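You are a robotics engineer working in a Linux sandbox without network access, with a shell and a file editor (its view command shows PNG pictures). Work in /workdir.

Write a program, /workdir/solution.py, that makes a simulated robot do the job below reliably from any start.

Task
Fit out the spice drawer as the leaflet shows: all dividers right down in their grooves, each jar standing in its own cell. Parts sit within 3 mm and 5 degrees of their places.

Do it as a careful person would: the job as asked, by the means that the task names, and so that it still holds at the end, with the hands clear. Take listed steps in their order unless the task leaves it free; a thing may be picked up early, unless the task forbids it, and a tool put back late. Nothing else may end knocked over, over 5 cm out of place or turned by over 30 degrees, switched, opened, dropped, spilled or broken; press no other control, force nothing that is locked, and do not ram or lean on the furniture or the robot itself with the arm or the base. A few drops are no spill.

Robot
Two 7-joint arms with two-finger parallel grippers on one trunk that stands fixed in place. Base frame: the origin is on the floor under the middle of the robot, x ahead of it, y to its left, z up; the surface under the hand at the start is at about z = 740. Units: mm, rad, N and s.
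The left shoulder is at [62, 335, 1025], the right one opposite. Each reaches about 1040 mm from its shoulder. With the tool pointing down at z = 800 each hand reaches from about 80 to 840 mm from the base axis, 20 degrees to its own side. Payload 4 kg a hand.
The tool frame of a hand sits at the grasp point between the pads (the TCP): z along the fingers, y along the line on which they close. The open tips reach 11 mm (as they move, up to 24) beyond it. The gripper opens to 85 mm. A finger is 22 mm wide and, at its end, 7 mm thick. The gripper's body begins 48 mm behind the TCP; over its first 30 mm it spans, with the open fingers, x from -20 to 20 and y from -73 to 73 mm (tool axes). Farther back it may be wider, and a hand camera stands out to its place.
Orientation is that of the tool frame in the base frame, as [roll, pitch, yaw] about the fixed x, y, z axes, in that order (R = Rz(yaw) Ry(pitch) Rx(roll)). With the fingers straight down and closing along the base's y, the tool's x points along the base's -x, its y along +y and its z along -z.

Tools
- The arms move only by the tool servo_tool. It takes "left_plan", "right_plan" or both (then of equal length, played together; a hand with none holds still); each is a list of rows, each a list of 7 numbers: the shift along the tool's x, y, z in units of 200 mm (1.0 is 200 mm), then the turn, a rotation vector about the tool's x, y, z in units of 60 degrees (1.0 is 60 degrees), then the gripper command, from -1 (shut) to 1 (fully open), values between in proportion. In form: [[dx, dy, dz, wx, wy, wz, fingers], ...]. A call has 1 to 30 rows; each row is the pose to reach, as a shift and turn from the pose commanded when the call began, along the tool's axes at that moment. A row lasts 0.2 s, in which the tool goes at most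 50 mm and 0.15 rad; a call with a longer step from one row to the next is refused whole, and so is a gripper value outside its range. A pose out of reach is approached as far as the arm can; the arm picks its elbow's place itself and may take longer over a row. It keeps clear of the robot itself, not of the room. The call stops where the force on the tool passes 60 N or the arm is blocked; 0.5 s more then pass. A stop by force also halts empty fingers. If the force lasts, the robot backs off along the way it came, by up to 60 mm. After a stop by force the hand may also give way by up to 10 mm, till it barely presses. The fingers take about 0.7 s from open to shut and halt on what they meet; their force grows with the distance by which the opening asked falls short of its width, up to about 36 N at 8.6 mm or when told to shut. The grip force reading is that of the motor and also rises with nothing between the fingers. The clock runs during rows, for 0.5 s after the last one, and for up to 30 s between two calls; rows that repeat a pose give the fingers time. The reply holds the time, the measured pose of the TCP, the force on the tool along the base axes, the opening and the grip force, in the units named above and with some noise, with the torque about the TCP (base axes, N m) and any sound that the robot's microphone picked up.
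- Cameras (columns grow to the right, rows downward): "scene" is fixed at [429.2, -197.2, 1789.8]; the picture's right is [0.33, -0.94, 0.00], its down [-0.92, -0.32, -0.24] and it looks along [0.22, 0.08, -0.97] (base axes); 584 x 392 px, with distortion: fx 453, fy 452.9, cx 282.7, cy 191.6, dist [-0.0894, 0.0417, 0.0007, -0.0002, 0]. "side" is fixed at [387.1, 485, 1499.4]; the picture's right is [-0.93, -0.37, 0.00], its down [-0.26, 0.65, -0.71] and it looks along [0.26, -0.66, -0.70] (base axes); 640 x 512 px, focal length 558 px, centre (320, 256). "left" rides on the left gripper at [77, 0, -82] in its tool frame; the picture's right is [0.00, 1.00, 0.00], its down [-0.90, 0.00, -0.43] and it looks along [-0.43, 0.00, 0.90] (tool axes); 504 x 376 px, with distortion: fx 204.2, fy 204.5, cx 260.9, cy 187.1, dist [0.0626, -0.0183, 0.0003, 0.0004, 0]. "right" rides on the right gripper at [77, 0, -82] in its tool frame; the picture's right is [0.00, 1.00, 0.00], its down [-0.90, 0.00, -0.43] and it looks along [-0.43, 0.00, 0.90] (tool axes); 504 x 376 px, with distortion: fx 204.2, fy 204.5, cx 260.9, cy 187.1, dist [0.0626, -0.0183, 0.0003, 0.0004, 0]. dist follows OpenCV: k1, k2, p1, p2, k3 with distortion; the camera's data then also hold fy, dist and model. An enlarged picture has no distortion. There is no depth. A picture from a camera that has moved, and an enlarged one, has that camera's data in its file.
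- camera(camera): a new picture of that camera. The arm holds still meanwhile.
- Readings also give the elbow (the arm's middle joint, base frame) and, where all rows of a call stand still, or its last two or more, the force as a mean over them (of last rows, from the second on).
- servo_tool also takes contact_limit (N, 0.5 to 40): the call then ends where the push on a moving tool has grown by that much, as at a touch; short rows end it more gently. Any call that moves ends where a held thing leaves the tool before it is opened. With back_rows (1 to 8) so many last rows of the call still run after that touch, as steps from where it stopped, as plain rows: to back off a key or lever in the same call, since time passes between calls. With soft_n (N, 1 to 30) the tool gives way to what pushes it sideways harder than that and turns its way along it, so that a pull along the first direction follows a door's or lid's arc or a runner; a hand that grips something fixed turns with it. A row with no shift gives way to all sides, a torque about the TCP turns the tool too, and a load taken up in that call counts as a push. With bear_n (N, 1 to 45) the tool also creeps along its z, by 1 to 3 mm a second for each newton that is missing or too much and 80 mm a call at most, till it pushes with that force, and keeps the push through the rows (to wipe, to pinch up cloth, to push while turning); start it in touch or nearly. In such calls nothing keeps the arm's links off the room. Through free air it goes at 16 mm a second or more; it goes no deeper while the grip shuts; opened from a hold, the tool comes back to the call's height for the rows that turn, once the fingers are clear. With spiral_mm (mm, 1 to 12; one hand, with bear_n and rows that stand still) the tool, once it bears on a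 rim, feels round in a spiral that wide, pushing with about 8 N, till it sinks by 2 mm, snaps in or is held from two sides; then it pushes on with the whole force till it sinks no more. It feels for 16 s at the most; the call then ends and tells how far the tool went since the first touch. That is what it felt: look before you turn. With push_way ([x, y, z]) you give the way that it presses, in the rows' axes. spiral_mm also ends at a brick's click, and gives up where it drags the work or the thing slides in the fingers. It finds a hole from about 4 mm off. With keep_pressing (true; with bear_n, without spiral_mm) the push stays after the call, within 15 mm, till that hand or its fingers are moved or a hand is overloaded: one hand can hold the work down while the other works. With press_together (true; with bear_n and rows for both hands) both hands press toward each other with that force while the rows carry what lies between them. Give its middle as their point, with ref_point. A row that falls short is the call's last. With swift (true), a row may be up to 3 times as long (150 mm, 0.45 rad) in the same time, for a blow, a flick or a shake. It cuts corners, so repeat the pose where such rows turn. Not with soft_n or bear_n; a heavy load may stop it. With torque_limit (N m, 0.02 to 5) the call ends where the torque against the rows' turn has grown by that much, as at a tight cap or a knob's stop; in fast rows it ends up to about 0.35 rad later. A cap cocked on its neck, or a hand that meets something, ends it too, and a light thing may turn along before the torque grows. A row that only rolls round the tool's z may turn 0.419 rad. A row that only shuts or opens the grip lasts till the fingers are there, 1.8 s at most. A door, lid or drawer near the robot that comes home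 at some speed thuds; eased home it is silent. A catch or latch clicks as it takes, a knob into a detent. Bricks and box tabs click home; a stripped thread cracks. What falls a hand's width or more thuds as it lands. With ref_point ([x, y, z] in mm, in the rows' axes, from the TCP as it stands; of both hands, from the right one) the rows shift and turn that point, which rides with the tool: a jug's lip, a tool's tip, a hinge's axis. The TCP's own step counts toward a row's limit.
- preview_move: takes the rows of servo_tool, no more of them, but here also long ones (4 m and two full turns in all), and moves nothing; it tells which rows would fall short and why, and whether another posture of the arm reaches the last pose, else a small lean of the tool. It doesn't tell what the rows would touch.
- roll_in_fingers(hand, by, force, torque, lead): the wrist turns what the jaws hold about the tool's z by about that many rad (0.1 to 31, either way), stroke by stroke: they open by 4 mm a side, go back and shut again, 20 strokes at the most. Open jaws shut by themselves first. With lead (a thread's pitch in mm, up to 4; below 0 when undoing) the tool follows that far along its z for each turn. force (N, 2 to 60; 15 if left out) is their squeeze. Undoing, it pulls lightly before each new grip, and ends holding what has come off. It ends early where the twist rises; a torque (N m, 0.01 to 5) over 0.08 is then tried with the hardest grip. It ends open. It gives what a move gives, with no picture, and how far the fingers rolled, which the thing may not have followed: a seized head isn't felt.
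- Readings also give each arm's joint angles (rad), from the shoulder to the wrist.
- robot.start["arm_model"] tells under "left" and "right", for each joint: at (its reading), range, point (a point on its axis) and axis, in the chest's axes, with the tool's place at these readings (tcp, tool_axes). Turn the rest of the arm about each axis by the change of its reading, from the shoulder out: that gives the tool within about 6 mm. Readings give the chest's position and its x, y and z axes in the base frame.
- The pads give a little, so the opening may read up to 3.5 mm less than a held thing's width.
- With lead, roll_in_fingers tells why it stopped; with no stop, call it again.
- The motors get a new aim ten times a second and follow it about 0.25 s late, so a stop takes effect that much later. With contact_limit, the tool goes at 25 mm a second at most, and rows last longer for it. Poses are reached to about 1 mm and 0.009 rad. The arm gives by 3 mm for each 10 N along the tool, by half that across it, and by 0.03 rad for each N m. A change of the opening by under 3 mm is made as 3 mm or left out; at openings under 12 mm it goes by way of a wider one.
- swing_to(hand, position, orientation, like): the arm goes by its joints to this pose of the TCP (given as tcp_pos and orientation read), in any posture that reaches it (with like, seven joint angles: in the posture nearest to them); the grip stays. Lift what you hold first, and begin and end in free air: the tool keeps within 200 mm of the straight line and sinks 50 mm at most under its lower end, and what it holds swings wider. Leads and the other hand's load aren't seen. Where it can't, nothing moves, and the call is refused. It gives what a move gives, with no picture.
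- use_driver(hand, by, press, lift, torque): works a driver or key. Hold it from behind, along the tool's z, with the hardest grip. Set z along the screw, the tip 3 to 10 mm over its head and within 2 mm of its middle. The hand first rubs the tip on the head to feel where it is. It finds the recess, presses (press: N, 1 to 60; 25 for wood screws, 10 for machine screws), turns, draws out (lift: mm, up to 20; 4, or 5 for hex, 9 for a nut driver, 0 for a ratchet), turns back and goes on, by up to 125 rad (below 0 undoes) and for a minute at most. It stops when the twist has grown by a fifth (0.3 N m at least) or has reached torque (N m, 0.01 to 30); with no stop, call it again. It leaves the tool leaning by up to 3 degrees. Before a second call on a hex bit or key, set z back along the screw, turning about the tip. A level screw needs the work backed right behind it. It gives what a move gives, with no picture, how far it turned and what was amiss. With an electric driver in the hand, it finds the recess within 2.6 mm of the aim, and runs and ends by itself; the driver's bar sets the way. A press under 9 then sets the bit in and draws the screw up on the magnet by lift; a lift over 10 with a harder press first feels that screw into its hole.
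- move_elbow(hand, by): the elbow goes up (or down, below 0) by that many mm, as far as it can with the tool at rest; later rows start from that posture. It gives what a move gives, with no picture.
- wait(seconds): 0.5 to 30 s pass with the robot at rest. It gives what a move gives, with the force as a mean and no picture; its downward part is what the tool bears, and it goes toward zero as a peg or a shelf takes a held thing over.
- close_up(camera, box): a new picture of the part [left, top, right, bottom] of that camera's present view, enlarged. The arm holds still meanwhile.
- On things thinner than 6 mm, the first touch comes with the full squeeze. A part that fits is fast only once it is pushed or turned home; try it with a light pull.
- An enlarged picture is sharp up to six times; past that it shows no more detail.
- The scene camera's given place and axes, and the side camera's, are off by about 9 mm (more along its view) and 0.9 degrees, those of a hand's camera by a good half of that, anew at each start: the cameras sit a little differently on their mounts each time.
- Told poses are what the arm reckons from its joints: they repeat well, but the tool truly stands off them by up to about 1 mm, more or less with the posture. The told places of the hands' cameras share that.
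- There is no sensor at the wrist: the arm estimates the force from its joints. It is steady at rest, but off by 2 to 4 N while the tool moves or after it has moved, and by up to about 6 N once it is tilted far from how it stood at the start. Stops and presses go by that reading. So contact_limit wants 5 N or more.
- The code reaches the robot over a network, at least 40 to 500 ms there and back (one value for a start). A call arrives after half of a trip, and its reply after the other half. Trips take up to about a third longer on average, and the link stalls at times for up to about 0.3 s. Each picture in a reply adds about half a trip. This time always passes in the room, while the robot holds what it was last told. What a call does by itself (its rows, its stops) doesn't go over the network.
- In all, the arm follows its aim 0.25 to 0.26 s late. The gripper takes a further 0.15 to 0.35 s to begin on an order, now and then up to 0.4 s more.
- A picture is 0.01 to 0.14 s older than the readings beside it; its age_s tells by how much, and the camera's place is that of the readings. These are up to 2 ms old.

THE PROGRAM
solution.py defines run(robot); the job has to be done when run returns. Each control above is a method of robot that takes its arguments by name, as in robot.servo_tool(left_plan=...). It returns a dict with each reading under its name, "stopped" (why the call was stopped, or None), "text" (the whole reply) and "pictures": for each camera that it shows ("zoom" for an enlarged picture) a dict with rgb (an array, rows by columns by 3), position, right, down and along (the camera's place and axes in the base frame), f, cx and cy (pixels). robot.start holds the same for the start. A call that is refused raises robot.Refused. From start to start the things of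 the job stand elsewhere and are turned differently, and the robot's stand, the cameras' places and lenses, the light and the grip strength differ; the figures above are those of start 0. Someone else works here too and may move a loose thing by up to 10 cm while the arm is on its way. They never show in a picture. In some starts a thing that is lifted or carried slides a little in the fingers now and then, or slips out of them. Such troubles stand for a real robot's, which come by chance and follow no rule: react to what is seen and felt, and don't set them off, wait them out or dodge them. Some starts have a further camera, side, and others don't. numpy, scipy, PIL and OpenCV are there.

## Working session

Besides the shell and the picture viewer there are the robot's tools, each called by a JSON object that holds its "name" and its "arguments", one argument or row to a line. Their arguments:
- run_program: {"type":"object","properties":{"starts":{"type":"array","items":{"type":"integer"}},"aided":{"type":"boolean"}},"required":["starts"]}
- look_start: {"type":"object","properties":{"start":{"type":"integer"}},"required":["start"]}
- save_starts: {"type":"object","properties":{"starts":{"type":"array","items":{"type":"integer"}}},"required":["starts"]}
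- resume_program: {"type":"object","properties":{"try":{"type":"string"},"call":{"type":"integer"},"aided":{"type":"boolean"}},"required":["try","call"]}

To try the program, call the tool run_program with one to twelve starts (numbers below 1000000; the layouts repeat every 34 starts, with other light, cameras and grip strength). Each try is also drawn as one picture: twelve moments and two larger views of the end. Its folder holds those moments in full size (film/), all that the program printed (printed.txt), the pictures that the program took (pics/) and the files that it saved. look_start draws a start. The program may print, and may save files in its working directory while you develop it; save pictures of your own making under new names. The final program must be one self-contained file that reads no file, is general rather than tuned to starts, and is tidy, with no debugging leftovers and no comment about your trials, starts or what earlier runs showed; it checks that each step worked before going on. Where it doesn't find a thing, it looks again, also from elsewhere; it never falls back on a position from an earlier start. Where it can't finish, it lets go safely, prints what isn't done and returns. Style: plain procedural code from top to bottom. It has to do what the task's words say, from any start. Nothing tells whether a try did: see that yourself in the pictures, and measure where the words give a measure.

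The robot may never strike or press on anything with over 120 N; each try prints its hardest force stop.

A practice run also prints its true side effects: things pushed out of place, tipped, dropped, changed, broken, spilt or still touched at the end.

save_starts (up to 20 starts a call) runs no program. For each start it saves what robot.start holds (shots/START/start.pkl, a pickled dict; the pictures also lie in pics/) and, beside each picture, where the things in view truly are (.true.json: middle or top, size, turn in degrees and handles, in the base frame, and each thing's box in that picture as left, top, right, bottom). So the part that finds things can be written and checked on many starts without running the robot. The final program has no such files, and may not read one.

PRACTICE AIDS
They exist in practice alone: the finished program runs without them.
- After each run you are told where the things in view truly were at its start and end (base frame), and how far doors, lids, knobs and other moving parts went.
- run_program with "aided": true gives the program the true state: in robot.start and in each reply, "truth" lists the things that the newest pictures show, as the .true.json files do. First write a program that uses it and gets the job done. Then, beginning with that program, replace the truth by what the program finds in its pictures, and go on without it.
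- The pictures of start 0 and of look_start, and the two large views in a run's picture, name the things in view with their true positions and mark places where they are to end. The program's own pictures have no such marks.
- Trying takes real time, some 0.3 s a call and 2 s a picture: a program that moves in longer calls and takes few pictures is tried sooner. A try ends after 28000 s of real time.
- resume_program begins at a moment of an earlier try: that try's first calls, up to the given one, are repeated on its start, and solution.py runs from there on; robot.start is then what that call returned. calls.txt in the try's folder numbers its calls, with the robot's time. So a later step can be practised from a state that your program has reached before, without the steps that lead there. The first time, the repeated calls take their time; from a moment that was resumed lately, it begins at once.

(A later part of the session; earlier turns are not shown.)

```bash
cd /workdir; cat src/g_job.py
```

```text
# ---------------------------------------------------------------- the drawer

def plan_push(job, way):
    """The hand, its pose and its opening with which two fingers against a wall slide the drawer along `way`."""
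    sides = [job["drawer"] @ upright(0, 0, WALL_TOP, quarter * np.pi / 2) for quarter in range(4)]
    ahead = int(np.argmax([side[:3, 0] @ way for side in sides]))
    behind = (ahead + 2) % 4
    inner, opening = (HALF_V, OPEN) if ahead % 2 else (HALF_U, 52.0)
    outer = -PANEL_FRONT if behind == 3 else inner + WALL
    options = []
    for hand, face, depth, lean, flip in product(HANDS, (inner, -outer), (28, 15), (0, 0.15, 0.3), (0, np.pi)):
        pose = sides[ahead] @ tips_at((face - 11 - depth * lean - PUSH_GAP, 0, -depth), lean, opening, flip)
        ends = pose, frame(way) @ pose
        room = min(clearance(pose, gripper_points(opening), obstacles(job)),
                   clearance(ends[1], gripper_points(opening), [part_box(*part) for part in job["loose"]]))
        if room > 3 and reachable(hand, raised(np.array(ends), depth + 25)).all():
            cost = wrist_distance(hand, pose) + 400 * lean + 100 * (face < 0) - 3 * depth
            options.append((cost, hand, pose, opening))
    if not options:
        raise Setback("no hand can slide the drawer")
    return min(options, key=lambda option: option[0])[1:] + (sides[ahead][:3, 0],)


def slide_drawer(job, stand, tolerance):
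    """Slides the drawer over the mat to within `tolerance` of a stand."""
    for _ in range(5):
        way = (stand - job["drawer"])[:3, 3] * (1, 1, 0)
        if np.linalg.norm(way) < tolerance:
            return
        hand, pose, opening, ahead = plan_push(job, way)
        along = way @ ahead * ahead
        aside = (way - along) * min(1, 0.3 * np.linalg.norm(along) / (np.linalg.norm(way - along) + 1e-6))
        park(job, OTHER[hand])
        before = job["drawer"]
        measure_drawer(job, hand)
        if gap_between(before, job["drawer"])[0] < 4:
            go_empty(job, hand, at_height(pose, over_drawer(job)[2] + 25 + tip_depth(opening)))
            set_jaws(job, hand, opening)
            if not try_move(job, hand, pose, step=10, contact_limit=10):
                touching = frame((PUSH_GAP + 1) * ahead) @ pose
                pushed = frame(along + aside + PUSH_GIVE * ahead) @ touching
                try_move(job, hand, touching, pushed, step=5, contact_limit=30)
                move(job, hand, frame(-5 * ahead) @ told_pose(job, hand))
                job["drawer"] = frame((told_pose(job, hand) - pose)[:3, 3] * (1, 1, 0)) @ job["drawer"]
            move(job, hand, within_reach(hand, raised(job["aim"][hand], 70)), step=15)
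            measure_drawer(job, hand)
    raise Setback("the drawer does not slide to where it should")


# ---------------------------------------------------------------- fitting a part

def grips(job, hand, kind, grip):
    """Whether the fingers have halted at the width of the part."""
    return max(0, width_in(kind, grip) - SQUEEZE) + 1.3 < width_of(job, hand) < width_in(kind, grip) + 3


def is_holding(job):
    return job["holder"] is not None and grips(job, job["holder"], *job["held"])


def close_on(job, hand, kind, part, grip):
    """Brings the open jaws round a part and shuts them. If that fails, the same grip is shunned from then on."""
    tool = part @ grip
    job["failed"].append(tool)
    move(job, hand, tool, step=10, contact_limit=10)
    set_jaws(job, hand, max(0, width_in(kind, grip) - SQUEEZE))
    if not grips(job, hand, kind, grip):
        raise Setback("the fingers have missed the part")
    job["failed"].pop()
    shift = (inverse(told_pose(job, hand)) @ tool)[:3, 3] * (1, 0, 1)
    job["holder"], job["held"] = hand, (kind, frame(shift) @ inverse(grip))


def pick_up(job, plan):
    """Takes a loose part, looking on the way down whether it is still there, and lifts it off."""
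    hand, kind, part, righting, grip = (plan[key] for key in ("hand", "kind", "part", "righting", "grip"))
    (park if is_across(job, hand, part) or is_astray(job, kind, part) else watch)(job, OTHER[hand])
    go_empty(job, hand, within_reach(hand, backed_off(part @ righting @ grip, 110)))
    part = look_closely(job, hand, kind, part)
    set_jaws(job, hand, width_in(kind, grip) + play_for(righting))
    settle(job, hand, backed_off(part @ righting @ grip, 55))
    part = look_closely(job, hand, kind, part)
    close_on(job, hand, kind, part @ righting, grip)
    job["loose"], job["taken from"] = [(name, pose) for name, pose in job["loose"] if pose is not part], part
    move(job, hand, raised(job["aim"][hand], 25), step=12)


def low_road(job, hand):
    """Poses that take a held jar low over the mat up to the drawer, so that it stays on the mat if it falls.

    They keep away from the mat's open edges, and go round the racks' holders, on which the jar would topple.
    """
    kind, held = job["held"]
    height = lowest_of(kind, job["aim"][hand] @ held) - MAT_Z
    if kind not in JARS or height > JAR_LIFT:
        return []
    poses = grid(spread(300, 8), spread(300, 8), JAR_LIFT - height, 0, 0, 0) @ job["aim"][hand]
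    start, spots = len(poses) // 2, middle_of(kind, poses @ held)
    spots[:, 2] = MAT_Z + 5
    room = np.minimum(clearance(poses, gripper_points(2 * JAR_RADIUS), obstacles(job)),
                      clearance(poses @ held, body_points(kind), obstacles(job)) - JAR_RADIUS)
    free = (room > min(room[start] - 1, 18)) & reachable(hand, poses) & reachable(hand, raised(poses, 90))
    middle = np.mean([pose[0, 3] for name, pose in job["stands"] if name in LENGTH] or [job["home"][0, 3]])
    risk = 1 + ((spots[:, 0] - middle) / 60) ** 2 + np.maximum(0, 48 - distances(spots, holder_boxes(job["stands"])))
    tree = KDTree(spots)
    steps = tree.sparse_distance_matrix(tree, 18).multiply(np.where(free, risk, 1e6))
    costs, before = dijkstra(steps, indices=start, return_predecessors=True)
    path = [np.argmin(costs + 100 * risk + 30 * distances(spots, drawer_boxes(job["drawer"])))]
    while path[-1] != start:
        path.append(before[path[-1]])
    return list(poses[[start, *path[:-1:2][::-1]]])


def hand_over(job, plan):
    """Passes the held part, above the drawer, to the other hand, which takes it by its top."""
    giver, taker, kind, grip = plan["hand"], OTHER[plan["hand"]], plan["kind"], plan["second"]
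    move(job, giver, *way_to(job, giver, plan["meeting"] @ plan["grip"], low_road(job, giver)))
    go_empty(job, taker, plan["meeting"] @ grip @ frame((0, 0, -110)))
    set_jaws(job, taker, width_in(kind, grip) + HANDOVER_PLAY)
    part = locate_held(job, [look(job, hand) for hand in HANDS])
    if hands_apart(kind, inverse(job["held"][1]), grip) < 4 or not reachable(taker, part @ grip):
        raise Setback("the other hand cannot take the part as it is held")
    settle(job, taker, part @ grip @ frame((0, 0, -60)))
    close_on(job, taker, kind, locate_held(job, [look(job, hand) for hand in HANDS]), grip)
    set_jaws(job, giver, width_of(job, giver) + HANDOVER_PLAY)
    move(job, giver, job["aim"][giver] @ frame((0, 0, -90)), step=15)
    park(job, giver)
    watch(job, giver)


def seat_for(job, hand, goal):
    """The hand's pose at which the part, as it now sits in the fingers, is home."""
    kind, held = job["held"]
    seat = job["drawer"] @ goal @ inverse(held)
    lowest = raised(seat, hover_of(kind, inverse(held)))
    if (clearance(lowest, gripper_points(width_in(kind, held)), obstacles(job)) < -1
            or abs(yaw_of(seat)) > MAX_HEADING + 0.5 or wrist_distance(hand, raised(seat, ENTRY)) > WRIST_REACH + 12):
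        raise Setback("the part cannot be put in as it is held")
    return seat


def line_up(job, hand, goal):
    """Brings the held part exactly over its place, just above the drawer's rim."""
    kind, was_close = job["held"][0], False
    ends = [(end * LENGTH.get(kind, 0) / 2, 0, -height_of(kind)) for end in (-1, 1)]
    for _ in range(6):
        pose = measure_held(job, hand)
        seat = seat_for(job, hand, goal)
        miss = np.abs(apply(inverse(job["drawer"] @ goal) @ pose, ends) - ends)
        job["aim"][hand] = told_pose(job, hand)
        if miss[:, :2].max() > 8:
            high = raised(seat, CLEAR_Z - MAT_Z - FLOOR)
            move(job, hand, raised(job["aim"][hand], max(0, CLEAR_Z - apply(pose, ends)[:, 2].min())), high, step=20)
            was_close = False
            continue
        settle(job, hand, raised(seat, ENTRY + 7), apply(job["held"][1], ends))
        if was_close:
            return
        was_close = True
    raise Setback("the part does not come to rest over its place")


def press_home(job, hand, seat):
    """Pushes the held part down until it bears, or as far as the fingers fit. Returns whether it has got there."""
    hover = hover_of(job["held"][0], inverse(job["held"][1]))
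    for aside in (0, 0, 1, -1):
        across = frame(aside * seat[:3, 1])
        try_move(job, hand, across @ raised(seat, hover or -9), step=5, contact_limit=13)
        short_by = (told_pose(job, hand) - seat)[2, 3] - hover
        dbg("  pressed", short_by, hover)  #DBG
        if short_by < 2.5 or not is_holding(job):
            break
    return short_by < 3.5 and is_holding(job)


def put_in(job, hand, goal):
    """Lowers the held part into its place, checking that it has entered before it is pushed on."""
    kind = job["held"][0]
    for _ in range(4):
        line_up(job, hand, goal)
        try_move(job, hand, raised(job["aim"][hand], -19 if kind in LENGTH else -27), step=2.5, contact_limit=20)
        pose = measure_held(job, hand)
        offset = inverse(job["drawer"] @ goal) @ pose
        dbg("  mouth", six(offset))  #DBG
        if offset[2, 3] < ENTRY - 4 and np.linalg.norm(offset[:2, 3]) < 4 and offset[2, 2] > np.cos(0.035):
            job["aim"][hand] = told_pose(job, hand)
            seat = seat_for(job, hand, goal)
            if press_home(job, hand, seat):
                return
        above_seat = (told_pose(job, hand) @ job["held"][1] - job["drawer"] @ goal)[2, 3]
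        move(job, hand, raised(told_pose(job, hand), ENTRY + 25 - above_seat), step=10)
    raise Setback("the part does not go home")


def release(job, hand):
    try_move(job, hand, raised(told_pose(job, hand), 0.5))
    set_jaws(job, hand, min(OPEN, width_of(job, hand) + 9))
    if job["holder"] == hand:
        job["holder"] = job["held"] = None


def withdraw(job, hand):
    try_move(job, hand, backed_off(job["aim"][hand], 55), step=15)


def centre_jar(job, hand, kind, place):
    """Takes a jar that stands off the middle of its cell, between the open fingers, again and sets it right."""
    for _ in range(3):
        offset = pose_in_place(job, work_views(job, hand, kind, job["drawer"] @ place), kind, place)
        if offset is None or np.linalg.norm(offset[:2, 3]) < 1.3 or abs(offset[2, 3]) > SEATED:
            return
        held = inverse(told_pose(job, hand)) @ job["drawer"] @ place @ frame(offset[:3, 3])
        held[1, 3] = 0
        job["aim"][hand] = told_pose(job, hand)
        set_jaws(job, hand, 2 * JAR_RADIUS - SQUEEZE)
        job["holder"], job["held"] = hand, (kind, held)
        seat = job["drawer"] @ place @ inverse(held)
        settle(job, hand, raised(seat, 3))
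        try_move(job, hand, raised(job["aim"][hand], -9), step=2, contact_limit=6)
        release(job, hand)


def true_up_jars(job):
    """Sets right the jars that have been pushed aside in their cells since they were put in."""
    views = drawer_views(job, job["measured by"])
    offsets = [(kind, place, pose_in_place(job, views, kind, place)) for kind, place in job["fitted"] if kind in JARS]
    for kind, place, offset in offsets:
        others = {**job, "fitted": [step for step in job["fitted"] if step[0] != kind]}
        is_off = offset is not None and np.linalg.norm(offset[:2, 3]) > OFF_CENTRE
        plan = is_off and plan_direct(others, kind, job["drawer"] @ place, place)
        if plan:
            dbg("TRUEUP", kind, offset[:2, 3]); dbg_plan(job, plan)  #DBG
            hand = plan["hand"]
            watch(job, OTHER[hand])
            measure_drawer(job, hand)
            tool = job["drawer"] @ place @ frame(offset[:3, 3] * (0.5, 0.5, 0)) @ plan["grip"]
            go_empty(job, hand, within_reach(hand, backed_off(tool, 110)))
            set_jaws(job, hand, 2 * JAR_RADIUS + PICK_PLAY)
            settle(job, hand, backed_off(tool, 55))
            move(job, hand, tool, step=10, contact_limit=10)
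            centre_jar(job, hand, kind, place)
            withdraw(job, hand)


def put_down(job):
    """Stands the held part where one of its kind stood, or else lays it where it was taken from or where it is."""
    hand, (kind, held) = job["holder"], job["held"]
    spots = np.array([pose for name, pose in job["stands"] if name == kind]).reshape(-1, 4, 4)
    spots = sorted(in_the_open(job, kind, spots, -12), key=lambda spot: gap_between(spot, job["taken from"])[0])
    for spot in [*spots, job["taken from"]]:
        choice = best_turn(job, hand, kind, inverse(held), spot, obstacles(job), 8)
        if choice:
            above = raised(spot @ choice[1] @ inverse(held), 35)
            if not try_move(job, hand, *way_to(job, hand, above)):
                settle(job, hand, above)
            break
    height = lowest_of(kind, told_pose(job, hand) @ held) - TABLE_Z
    try_move(job, hand, raised(job["aim"][hand], -height - 5), step=5, contact_limit=10)
    release(job, hand)
    withdraw(job, hand)


def free_divider(job, kind, place):
    """Draws a divider that lies where the jaws can't get round it into the open, with the fingertips on its face."""
    lying = [part for name, part in job["loose"] if name == kind and abs(part[2, 1]) > 0.5]
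    for hand, poses in filter(None, (plan_drag(job, kind, part, place) for part in lying)):
        dbg("DRAG", hand, six(poses[0]), (poses[-1] - poses[0])[:3, 3])  #DBG
        park(job, OTHER[hand])
        go_empty(job, hand, raised(poses[0], 110))
        set_jaws(job, hand, 0)
        if try_move(job, hand, raised(poses[0], -15), step=5, contact_limit=6):
            try_move(job, hand, frame((poses[-1] - poses[0])[:3, 3]) @ job["aim"][hand], step=3, bear_n=10)
        job["aim"][hand] = told_pose(job, hand)
        move(job, hand, raised(job["aim"][hand], 60), step=15)
        return


def fit_part(job, kind, place):
    """Fills one place with a loose part of its kind."""
    plan = plan_step(job, kind, place)
    if plan is None:
        if kind in LENGTH:
            free_divider(job, kind, place)
        raise Setback(f"no {kind} part can be taken to its place")
    job["tag"] = "pick " + kind; dbg_plan(job, plan)  #DBG
    hand = OTHER[plan["hand"]] if "meeting" in plan else plan["hand"]
    if job["measured by"] != hand:
        watch(job, OTHER[hand])
        measure_drawer(job, hand)
    pick_up(job, plan)
    if "meeting" in plan:
        job["tag"] = "pass " + kind  #DBG
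        hand_over(job, plan)
    job["tag"] = "held " + kind  #DBG
    above = raised(seat_for(job, hand, plan["goal"]), CLEAR_Z - MAT_Z - FLOOR)
    dbg_inject(job, hand, kind, above)  #DBG
    move(job, hand, *way_to(job, hand, above, low_road(job, hand)))
    put_in(job, hand, plan["goal"])
    release(job, hand)
    if kind in JARS:
        job["tag"] = "centre " + kind  #DBG
        centre_jar(job, hand, kind, place)
    withdraw(job, hand)
    job["tag"] = "after " + kind  #DBG
    if not is_seated(job, drawer_views(job, hand), kind, place):
        raise Setback(f"the {kind} part does not sit in its place")
    job["fitted"].append((kind, place))
    if len(job["fitted"]) > job["most fitted"]:
        job["most fitted"], job["setbacks"] = len(job["fitted"]), 0
    dbg_seated(job, kind, place)  #DBG


# ---------------------------------------------------------------- the job

def new_job(robot):
    """All that is known about the robot and the kit."""
    job = {"robot": robot, "now": robot.start, "jaws": dict.fromkeys(HANDS, OPEN), "holder": None, "held": None,
           "lens": {hand: make_view(robot.start["pictures"][hand]) for hand in HANDS}, "calibrated": set(),
           "mount": dict.fromkeys(CAMERAS, np.eye(4)), "gains": dict.fromkeys(CAMERAS, np.ones(3)),
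           "drawer": None, "home": None, "measured by": None, "stands": [], "loose": [], "fitted": [],
           "taken from": None, "failed": [], "setbacks": 0, "most fitted": 0}
    job["aim"] = {hand: told_pose(job, hand) for hand in HANDS}
    for hand in HANDS:
        job["lens"][hand]["pose"] = inverse(job["aim"][hand]) @ job["lens"][hand]["pose"]
    dbg_start(job)  #DBG
    return job


def clear_hands(job):
    """Puts down what is held, and takes both hands off the work and out to the sides."""
    if not is_holding(job):
        job["holder"] = job["held"] = None
    for hand in HANDS:
        if hand != job["holder"] and job["jaws"][hand] < OPEN:
            release(job, hand)
            withdraw(job, hand)
            park(job, hand)
    if job["holder"] is not None:
        put_down(job)
    for hand in HANDS:
        park(job, hand)


def take_stock(job):
    """Finds the drawer and all parts afresh."""
    job["tag"] = "find"  #DBG
    find_drawer(job)
    job["tag"] = "calib"  #DBG
    if len(job["calibrated"]) == len(HANDS):
        hand = HANDS[job["setbacks"] % 2]
        park(job, OTHER[hand])
        measure_drawer(job, hand)
    for hand in HANDS:
        if hand not in job["calibrated"]:
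            calibrate(job, hand)
    if job["home"] is None:
        job["home"] = job["drawer"]
    job["tag"] = "survey"  #DBG
    survey(job)
    dbg("missing", missing_kinds(job))  #DBG
    job["stands"] += [(kind, pose) for kind, pose in job["loose"] if not is_astray(job, kind, pose)
                      and all(gap_between(pose, other)[0] > 20 for _, other in job["stands"])]


def check_drawer(job):
    """Looks from both sides whether every part sits in its place.

    One that doesn't is to be fitted again, unless it is a long divider, which the short ones hold down.
    """
    job["tag"] = "check"  #DBG
    doubtful = job["fitted"]
    for hand in HANDS:
        if doubtful:
            views = drawer_views(job, hand)
            doubtful = [step for step in doubtful if not is_seated(job, views, *step)]
    if doubtful:
        job["fitted"] = [step for step in job["fitted"]
                         if step[0] == "long" or all(step is not other for other in doubtful)]
        raise Setback(f"a {doubtful[0][0]} part does not sit in its place")


def fit_out(job):
    """Does what is left of the job, beginning with a fresh look at everything."""
    clear_hands(job)
    take_stock(job)
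    if missing_kinds(job) and job["setbacks"] < MAX_SETBACKS / 2:
        raise Setback(f"a {missing_kinds(job)[0]} part is not to be seen")
    job["tag"] = "slide"  #DBG
    stand = job["drawer"] if missing_kinds(job) or is_loaded(job) else plan_drawer(job)
    if stand is not job["drawer"]:
        slide_drawer(job, stand, 10)
        if any(is_astray(job, *part) for part in job["loose"]):
            survey(job)
    while steps_left(job):
        fit_part(job, *steps_left(job)[0])
    job["tag"] = "back"  #DBG
    slide_drawer(job, job["home"], 25)
    check_drawer(job)
    clear_hands(job)


def slide_back(job):
    if job["home"] is not None:
        slide_drawer(job, job["home"], 25)


def attempt(job, work):
    """Does a piece of work. Returns whether it got through."""
    try:
        work(job)
    except (Setback, job["robot"].Refused) as trouble:
        print(f"Setback: {trouble}.")
        dbg_trouble(job)  #DBG
        job["setbacks"] += 1
        return False
    return True


def run(robot):
    job = new_job(robot)
    while job["setbacks"] < MAX_SETBACKS:
        if attempt(job, fit_out):
            print("The drawer is fitted out.")
            dbg_dump(job)  #DBG
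            return
    if attempt(job, clear_hands):
        attempt(job, slide_back)
    attempt(job, clear_hands)
    left = [kind + (" jar" if kind in JARS else " divider") for kind, _ in steps_left(job)]
    print("Not done:", ", ".join(left) or "sliding the drawer back and checking it")
    dbg_dump(job)  #DBG
```

```bash
cd /workdir; cat src/a_head.py
```

```text
"""Fits out the spice drawer: three long dividers, four short ones, then the four jars.

Poses are 4x4 matrices in the base frame (mm, rad). The drawer's frame lies on the mat under the
middle of its inside, x to the right as seen from its front, y to its back. The frame of a divider
or jar lies in the middle of its top, with x along the divider.
"""
from functools import lru_cache
from itertools import product

import cv2
import numpy as np
from scipy.ndimage import gaussian_filter1d
from scipy.optimize import least_squares
from scipy.sparse.csgraph import dijkstra
from scipy.spatial import KDTree
from scipy.spatial.transform import Rotation

# The kit.
TABLE_Z, MAT_Z = 740.0, 754.0
PITCH = 54.0
HALF_U, HALF_V, WALL, WALL_TOP, FLOOR = 132.0, 105.0, 12.0, 76.0, 12.0
GROOVE, MOUTH = 6.8, 10.8
PANEL_HALF, PANEL_BACK, PANEL_FRONT, PANEL_TOP = 157.0, -117.0, -136.0, 92.0
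LENGTH = {"long": 270.0, "short": 216.0}
SLOTS = {"long": (-81.0, -27.0, 27.0, 81.0), "short": (-54.0, 0.0, 54.0)}
THICK, DIVIDER_HEIGHT = 6.0, 56.0
JARS = ("chili", "mustard", "parsley", "pepper")
KINDS = (*LENGTH, "mustard", "parsley", "chili", "pepper")  # the inner jars first, to make way for the outer ones
JAR_RADIUS, JAR_HEIGHT = 22.0, 90.0
ENTRY = WALL_TOP - FLOOR  # a part is this far above its seat as it enters the drawer
MAX_SLIDE = 105.0  # slid farther toward the robot than this, the drawer tips over the edge of the mat
SEATED = 3.5  # a part that is seen this near to its place is in it
OFF_CENTRE = 2.3  # but a jar that is this far from the middle of its cell is set right
SURE = 0.75  # a part is found when this much of its outline shows
LABEL = (-40.5, -67.0)
# Lowest and highest log(red / green), log(blue / green) and log(brightness) of each colour.
COLOURS = {"long": ((0.0, -0.55, 4.2), (0.33, -0.15, 6)), "short": ((0.2, -0.92, 3.1), (0.78, -0.1, 5.25)),
           "chili": ((0.7, -0.7, 3.5), (2, 0.2, 6)), "mustard": ((0, -4, 4.0), (0.55, -0.8, 6)),
           "parsley": ((-0.8, -1.3, 3.3), (-0.05, -0.4, 6)), "pepper": ((-0.02, -0.28, 2.5), (0.26, 0.06, 4.6)),
           "white": ((-0.15, -0.17, 4.6), (0.25, 0.15, 6))}
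# The same for those that turn paler in a bright light.
PALE_COLOURS = {"long": ((-0.12, -0.4, 5.4), (0.33, -0.08, 6)), "chili": ((0.45, -0.3, 5.15), (2, 0.3, 6)),
                "mustard": ((-0.1, -4, 5.35), (0.35, -0.55, 6)), "pepper": ((0.06, -0.24, 4.6), (0.26, 0.06, 4.8))}
FLOOR_HUE = np.exp([0.15, 0, -0.29])

# The robot.
HANDS = ("left", "right")
CAMERAS = ("scene", *HANDS)
SIDE, OTHER = {"left": 1, "right": -1}, {"left": "right", "right": "left"}
SHOULDER = {"left": np.array([62.0, 335.0, 1025.0]), "right": np.array([62.0, -335.0, 1025.0])}
UPPER_ARM, FOREARM, WRIST_TO_TCP = 420.8, 314.4, 309.5
WRIST_NEAREST, WRIST_REACH, WRIST_BEND, MAX_HEADING = 285.0, 714.0, 1.95, 1.95
EASY_POSTURE = [-0.4, 0.3, 0.2, 1.6, 0.0, 1.4, 0.0]
OPEN = 85.0
PICK_PLAY, HANDOVER_PLAY = 11.0, 16.0  # the jaws go round a part this much wider than it is
SQUEEZE = 6.5  # and are then told to shut to this much less than its width
PUSH_GAP, PUSH_GIVE = 7.0, 5.0  # the fingers come down this far from a wall, and yield so much as they push it
MAX_TWIST = 0.55  # how far askew the jaws may come onto a divider that leans
GRAZE = 2.0  # the fingertips may be aimed this near to the mat and the drawer's floor
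CLEAR_Z = MAT_Z + FLOOR + JAR_HEIGHT + 28  # whatever is carried passes above this height
JAR_LIFT = 40.0  # but a jar first goes over the mat at this height, clear of the racks' holders
JAR_SAG = 10.0  # and then this much higher, as it may hang low in the fingers
MAX_SETBACKS = 6  # in a row, with no further part fitted


class Setback(Exception):
    """A step has not worked."""


# ---------------------------------------------------------------- geometry

def nudge(six):
    """The pose, or stack of poses, for a shift and a rotation vector."""
    six = np.array(six, float)
    pose = np.tile(np.eye(4), (*six.shape[:-1], 1, 1))
    turn = Rotation.from_rotvec(six[..., 3:].reshape(-1, 3)).as_matrix()
    pose[..., :3, :3], pose[..., :3, 3] = turn.reshape(*six.shape[:-1], 3, 3), six[..., :3]
    return pose


def frame(position=(0, 0, 0), turn=(0, 0, 0)):
    return nudge([*position, *turn])


def upright(x, y, z, yaw=0.0):
    return frame((x, y, z), (0, 0, yaw))


def grid(*values):
    """The poses for all combinations of these values of the six freedoms."""
    return nudge(np.stack(np.meshgrid(*values), -1).reshape(-1, 6))


def combined(*stacks):
    """The products of one pose from each of these stacks, for all choices."""
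    poses = np.eye(4)[None]
    for stack in stacks:
        poses = (poses[:, None] @ np.reshape(stack, (-1, 4, 4))).reshape(-1, 4, 4)
    return poses


def spread(limit, step):
    return step * np.arange(-int(limit / step), int(limit / step) + 1)


def inverse(pose):
    return np.linalg.inv(pose)


def apply(pose, points):
    moved = np.atleast_2d(points) @ pose[..., :3, :3].swapaxes(-1, -2) + pose[..., None, :3, 3]
    return moved if np.ndim(points) > 1 else moved[..., 0, :]


def turn_of(pose):
    return Rotation.from_matrix(pose[:3, :3]).as_rotvec()


def yaw_of(pose):
    return np.arctan2(pose[..., 1, 0], pose[..., 0, 0])


def wrap(angle, period=2 * np.pi):
    return (angle + period / 2) % period - period / 2


def raised(pose, by):
    return frame((0, 0, by)) @ pose


def at_height(pose, z):
    return raised(pose, z - pose[2, 3])


def gap_between(a, b):
    """Distance and angle between two poses."""
    return np.linalg.norm(a[:3, 3] - b[:3, 3]), np.linalg.norm(turn_of(inverse(a) @ b))


def hand_pose(position, heading, lean, cant=0.0):
    """Fingers down, the camera on the side of `heading`, the wrist leaning away from that side and canted."""
    pose = frame(position)
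    pose[:3, :3] = Rotation.from_euler("xyz", (np.pi + cant, -lean, heading)).as_matrix()
    return pose


def angles_of(pose):
    """Heading, lean and cant of a hand."""
    return np.array([yaw_of(pose), np.arcsin(np.clip(pose[2, 0], -1, 1)), np.arctan2(-pose[2, 1], -pose[2, 2])])


# ---------------------------------------------------------------- shapes

def height_of(kind):
    return JAR_HEIGHT if kind in JARS else DIVIDER_HEIGHT


def width_in(kind, grip):
    """How wide a part is between the fingers, for the tool's pose in its frame or its pose in the tool's."""
    if kind in JARS:
        return 2 * JAR_RADIUS
    square = abs(grip[1, 1])
    return THICK if square > 0.7 else THICK * square + DIVIDER_HEIGHT * np.sqrt(1 - square ** 2)


def middle_of(kind, pose):
    return pose[..., :3, 3] - height_of(kind) / 2 * pose[..., :3, 2]


def upside_down(kind):
    return frame((0, 0, -height_of(kind)), (np.pi, 0, 0))


def places_of(kind):
    """Where the leaflet puts parts of this kind, in the drawer's frame."""
    top = FLOOR + height_of(kind)
    if kind == "long":
        return [upright(0, PITCH * k, top) for k in (1, 0, -1)]
    if kind == "short":
        return [upright(PITCH * k, 0, top, np.pi / 2) for k in (-1.5, -0.5, 0.5, 1.5)]
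    return [upright(PITCH * (JARS.index(kind) - 2), 1.5 * PITCH, top)]


def box(pose, low, high, is_round=False):
    return pose, np.array(low, float), np.array(high, float), is_round


def drawer_boxes(pose):
    u, v = HALF_U + WALL, HALF_V + WALL
    return [box(pose, (HALF_U, -v, 0), (u, v, WALL_TOP)), box(pose, (-u, -v, 0), (-HALF_U, v, WALL_TOP)),
            box(pose, (-u, HALF_V, 0), (u, v, WALL_TOP)), box(pose, (-u, -v, 0), (u, -HALF_V, WALL_TOP)),
            box(pose, (-PANEL_HALF, PANEL_FRONT, 0), (PANEL_HALF, PANEL_BACK, PANEL_TOP)),
            box(pose, (-u, -v, 0), (u, v, FLOOR - GRAZE))]


def ground_boxes(middle):
    """The table, and as much of the mat as is sure to lie around the drawer."""
    return [box(np.eye(4), (-3000, -3000, 0), (3000, 3000, TABLE_Z - 2)),
            box(upright(*middle[:2], 0), (-100, -340, 0), (100, 340, MAT_Z - 2))]


def part_box(kind, pose):
    x, y = (JAR_RADIUS, JAR_RADIUS) if kind in JARS else (LENGTH[kind] / 2, THICK / 2)
    return box(pose, (-x, -y, -height_of(kind)), (x, y, 0), kind in JARS)


def holder_boxes(stands):
    """The low blocks between which the dividers stand at first."""
    return [box(pose, (x - 9, -12, -DIVIDER_HEIGHT), (x + 9, 12, 14 - DIVIDER_HEIGHT))
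            for kind, pose in stands if kind in LENGTH for x in (-82, 82)]


def lowest_of(kind, pose):
    """The height of a part's lowest point."""
    if kind in JARS:
        upness = np.abs(pose[..., 2, 2]).clip(0, 1)
        return middle_of(kind, pose)[..., 2] - JAR_HEIGHT / 2 * upness - JAR_RADIUS * np.sqrt(1 - upness ** 2)
    return middle_of(kind, pose)[..., 2] - np.abs(pose[..., 2, :3]) @ (LENGTH[kind], THICK, DIVIDER_HEIGHT) / 2


def body_points(kind):
    """Points on the middle plane of a divider, or on the axis of a jar."""
    if kind in JARS:
        return np.array([(0, 0, z) for z in range(-75, -10, 15)], float)
    return np.array(list(product(np.linspace(-0.45, 0.45, 19) * LENGTH[kind], [0], (-3, -28, -53))))


def tip_depth(opening):
    """How far the finger tips reach beyond the TCP."""
    return np.sqrt(57.15 ** 2 - (opening / 2 - 5.7) ** 2) - 32.8


def gripper_boxes(pose, opening):
    tip, y = tip_depth(opening), opening / 2
    boxes = [box(pose, (-21, -74, -130), (21, 74, -50)), box(pose, (-42, -42, -340), (42, 42, -80))]
    for side in (-1, 1):
        for x, inner, outer, back, front in ((12.5, y - 1, y + 14, tip - 40, tip + 2),
                                             (21, min(y - 3, 8), y + 42, -60, tip - 37)):
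            low, high = sorted((side * inner, side * outer))
            boxes.append(box(pose, (-x, low, back), (x, high, front)))
    return boxes


@lru_cache
def gripper_points(opening):
    """Points on the outline of the gripper and its camera, in the tool frame."""
    tip, y = tip_depth(opening), opening / 2
    rings = np.array([(11, y, tip), (11, y + 7, tip), (10, y + 13, tip - 7), (10, y + 13, tip - 22),
                      (12, y + 14, tip - 37), (14, y + 29, tip - 45), (14, y + 32, tip - 51),
                      (14, 0.6 * y + 45, -50), (14, 0.2 * y + 62, -64), (38, 38, -85), (42, 42, -130), (42, 42, -200)])
    rings = [*rings, *(rings[1:] + rings[:-1]) / 2, (20, y + 12, tip - 42), (20, 30, -50)]
    points = [(a * x, b * y, z) for x, y, z in rings for a in (-1, 0, 1) for b in (-1, 1)]
    return np.array(points + list(product((-60, 65, 98), (-18, 18), [-72])))


def distances(points, boxes):
    """Every point's distance from the nearest of the boxes; below 0 inside one."""
    nearest = np.full(points.shape[:-1], np.inf)
    for pose, low, high, is_round in boxes:
        local = (points - pose[:3, 3]) @ pose[:3, :3]
        gaps = np.maximum(low - local, local - high)
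        if is_round:
            gaps[..., 0], gaps[..., 1] = np.hypot(local[..., 0], local[..., 1]) - high[0], -high[0]
        nearest = np.minimum(nearest, np.linalg.norm(np.maximum(gaps, 0), axis=-1) + np.minimum(gaps.max(-1), 0))
    return nearest


def clearance(poses, points, boxes):
    """For a pose, or each of a stack, how far the points that it carries stay from the boxes."""
    return distances(apply(poses, points), boxes).min(-1)


def line(start, end, faces=((0, 0, 1), (0, 0, 1)), bright=(0, 0, 0), spacing=5.0):
    """Samples of a straight edge: rows of point, direction, way to the brighter side, and the two faces' normals."""
    start, end = np.array(start, float), np.array(end, float)
    length = np.linalg.norm(end - start)
    count = max(1, round(length / spacing))
    return [(start + (end - start) * (k + 0.5) / count, (end - start) / length, bright, *faces)
            for k in range(count)]


def patch(xs, ys, zs, normal):
    """Samples of a surface, in rows like those of an edge but with no direction."""
    return [(point, (0, 0, 0), (0, 0, 0), normal, normal) for point in product(xs, ys, zs)]


def moved_edges(pose, edges):
    edges = edges @ pose[:3, :3].T
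    edges[:, 0] += pose[:3, 3]
    return edges


def divider_edges(kind):
    """All edges of a divider and of its slots, and its surfaces."""
    half, rows, (x, y, z) = LENGTH[kind] / 2, [], np.eye(3)
    slots_up = 1 if kind == "long" else -1
    for up in (1, -1):
        level = (up - 1) * DIVIDER_HEIGHT / 2 * z
        mouths = [slot + side * MOUTH / 2 for slot in SLOTS[kind] for side in (-1, 1) if up == slots_up]
        ends = sorted([-half, half] + mouths)
        for start, end in zip(ends[::2], ends[1::2]):
            for side, at in ((-1, start), (1, end)):
                rim = level + side * THICK / 2 * y
                rows += line(rim + (start + 2) * x, rim + (end - 2) * x, (up * z, side * y), spacing=7)
                rows += line(level + at * x - y, level + at * x + y, (up * z, up * z), spacing=0.7)
    for face, side in product((-1, 1), (-1, 1)):
        middle = face * THICK / 2 * y - DIVIDER_HEIGHT / 2 * z
        corner = middle + side * half * x
        rows += line(corner - 25 * z, corner + 25 * z, (face * y, side * x), spacing=4)
        for slot in SLOTS[kind]:
            flank = middle + (slot + side * GROOVE / 2) * x
            rows += line(flank + slots_up * 4 * z, flank + slots_up * 24 * z, (face * y, face * y), spacing=7)
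    solid = [at for at in np.linspace(5 - half, half - 5, 21) if np.abs(np.subtract(SLOTS[kind], at)).min() > 8]
    for side in (-1, 1):
        rows += patch(solid, [side * THICK / 2], [-14, -42], side * y)
        rows += patch(solid, [0], [(side - 1) * DIVIDER_HEIGHT / 2], side * z)
    return np.array(rows, float)


def jar_edges():
    """The rims, label, flanks and surfaces of a jar, as they show to a camera on the side of its x."""
    rows, (x, _, z) = [], np.eye(3)
    for angle in np.radians(np.arange(0, 360, 10)):
        out = np.array([np.cos(angle), np.sin(angle), 0])
        for radius, level, face, bright in ((21.2, 0, z, 0 * z), (21, 2 - JAR_HEIGHT, -z, 0 * z),
                                            (JAR_RADIUS, LABEL[0], out, -z), (JAR_RADIUS, LABEL[1], out, z)):
            rows.append((radius * out + level * z, np.cross(z, out), bright, face, out))
    for side in (-1, 1):
        flank = JAR_RADIUS * np.array([0.1, side * 0.99, 0])
        rows += line(flank - 3 * z, flank - (JAR_HEIGHT - 5) * z, [x / 4] * 2, spacing=5)
        rows += patch((-11, 0, 11), (-11, 0, 11), [(side - 1) * JAR_HEIGHT / 2], side * z)
    rows += patch([19], (-11, 0, 11), (-8, -20, -32, -76), x / 3)
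    return np.array(rows, float)


@lru_cache
def part_edges(kind):
    return jar_edges() if kind in JARS else divider_edges(kind)


def drawer_edges(fitted):
    """Rims, front panel and empty grooves of the drawer, and the tops of the dividers that are fitted in it."""
    rows, taken = [], [place[:2, 3] for kind, place in fitted if kind not in JARS]
    for across, along, half, cells in ((0, 1, HALF_U, 4), (1, 0, HALF_V, 5)):
        out, side_way, up = np.eye(3)[[across, along, 2]]
        for side in (-1, 1):
            face, end = side * half * out, (cells * PITCH / 2 - 4) * side_way
            if across == 0 or side == 1:
                rim = face + side * WALL * out + WALL_TOP * up
                rows += line(rim - end, rim + end, bright=-side * out)
            for k in np.arange(cells) - (cells - 1) / 2:
                middle = face + k * PITCH * side_way + WALL_TOP * up
                rows += line(middle - 19 * side_way, middle + 19 * side_way, bright=side * out)
            for k in np.arange(cells - 1) - (cells - 2) / 2:
                empty = all(np.linalg.norm(k * PITCH * side_way[:2] - xy) > 1 for xy in taken)
                for flank in (-1, 1) if empty else ():
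                    foot = face + (k * PITCH + flank * GROOVE / 2) * side_way
                    rows += line(foot + 25 * up, foot + (WALL_TOP - 7) * up, [-side * out] * 2, flank * side_way)
    rows += line((-150, PANEL_BACK, PANEL_TOP), (150, PANEL_BACK, PANEL_TOP), bright=(0, -1, 0), spacing=7)
    rows += line((-150, PANEL_FRONT, PANEL_TOP), (150, PANEL_FRONT, PANEL_TOP), spacing=7)
    for side in (-1, 1):
        rows += line((side * PANEL_HALF, PANEL_FRONT + 3, PANEL_TOP), (side * PANEL_HALF, PANEL_BACK - 3, PANEL_TOP),
                     bright=(-side, 0, 0), spacing=3)
    rows += patch(range(-108, 109, 12), [(PANEL_BACK + PANEL_FRONT) / 2], [PANEL_TOP], (0, 0, 1))
    edges = [np.array(rows, float)]
    for kind, place in fitted:
        if kind not in JARS:
            top = divider_edges(kind)
            top = top[(top[:, 0, 2] == 0) & (top[:, 1, 0] == 1)][::3]
            top[:, 2] = -top[:, 4] * (kind == "long")
            edges.append(moved_edges(place, top))
    return np.concatenate(edges)
```

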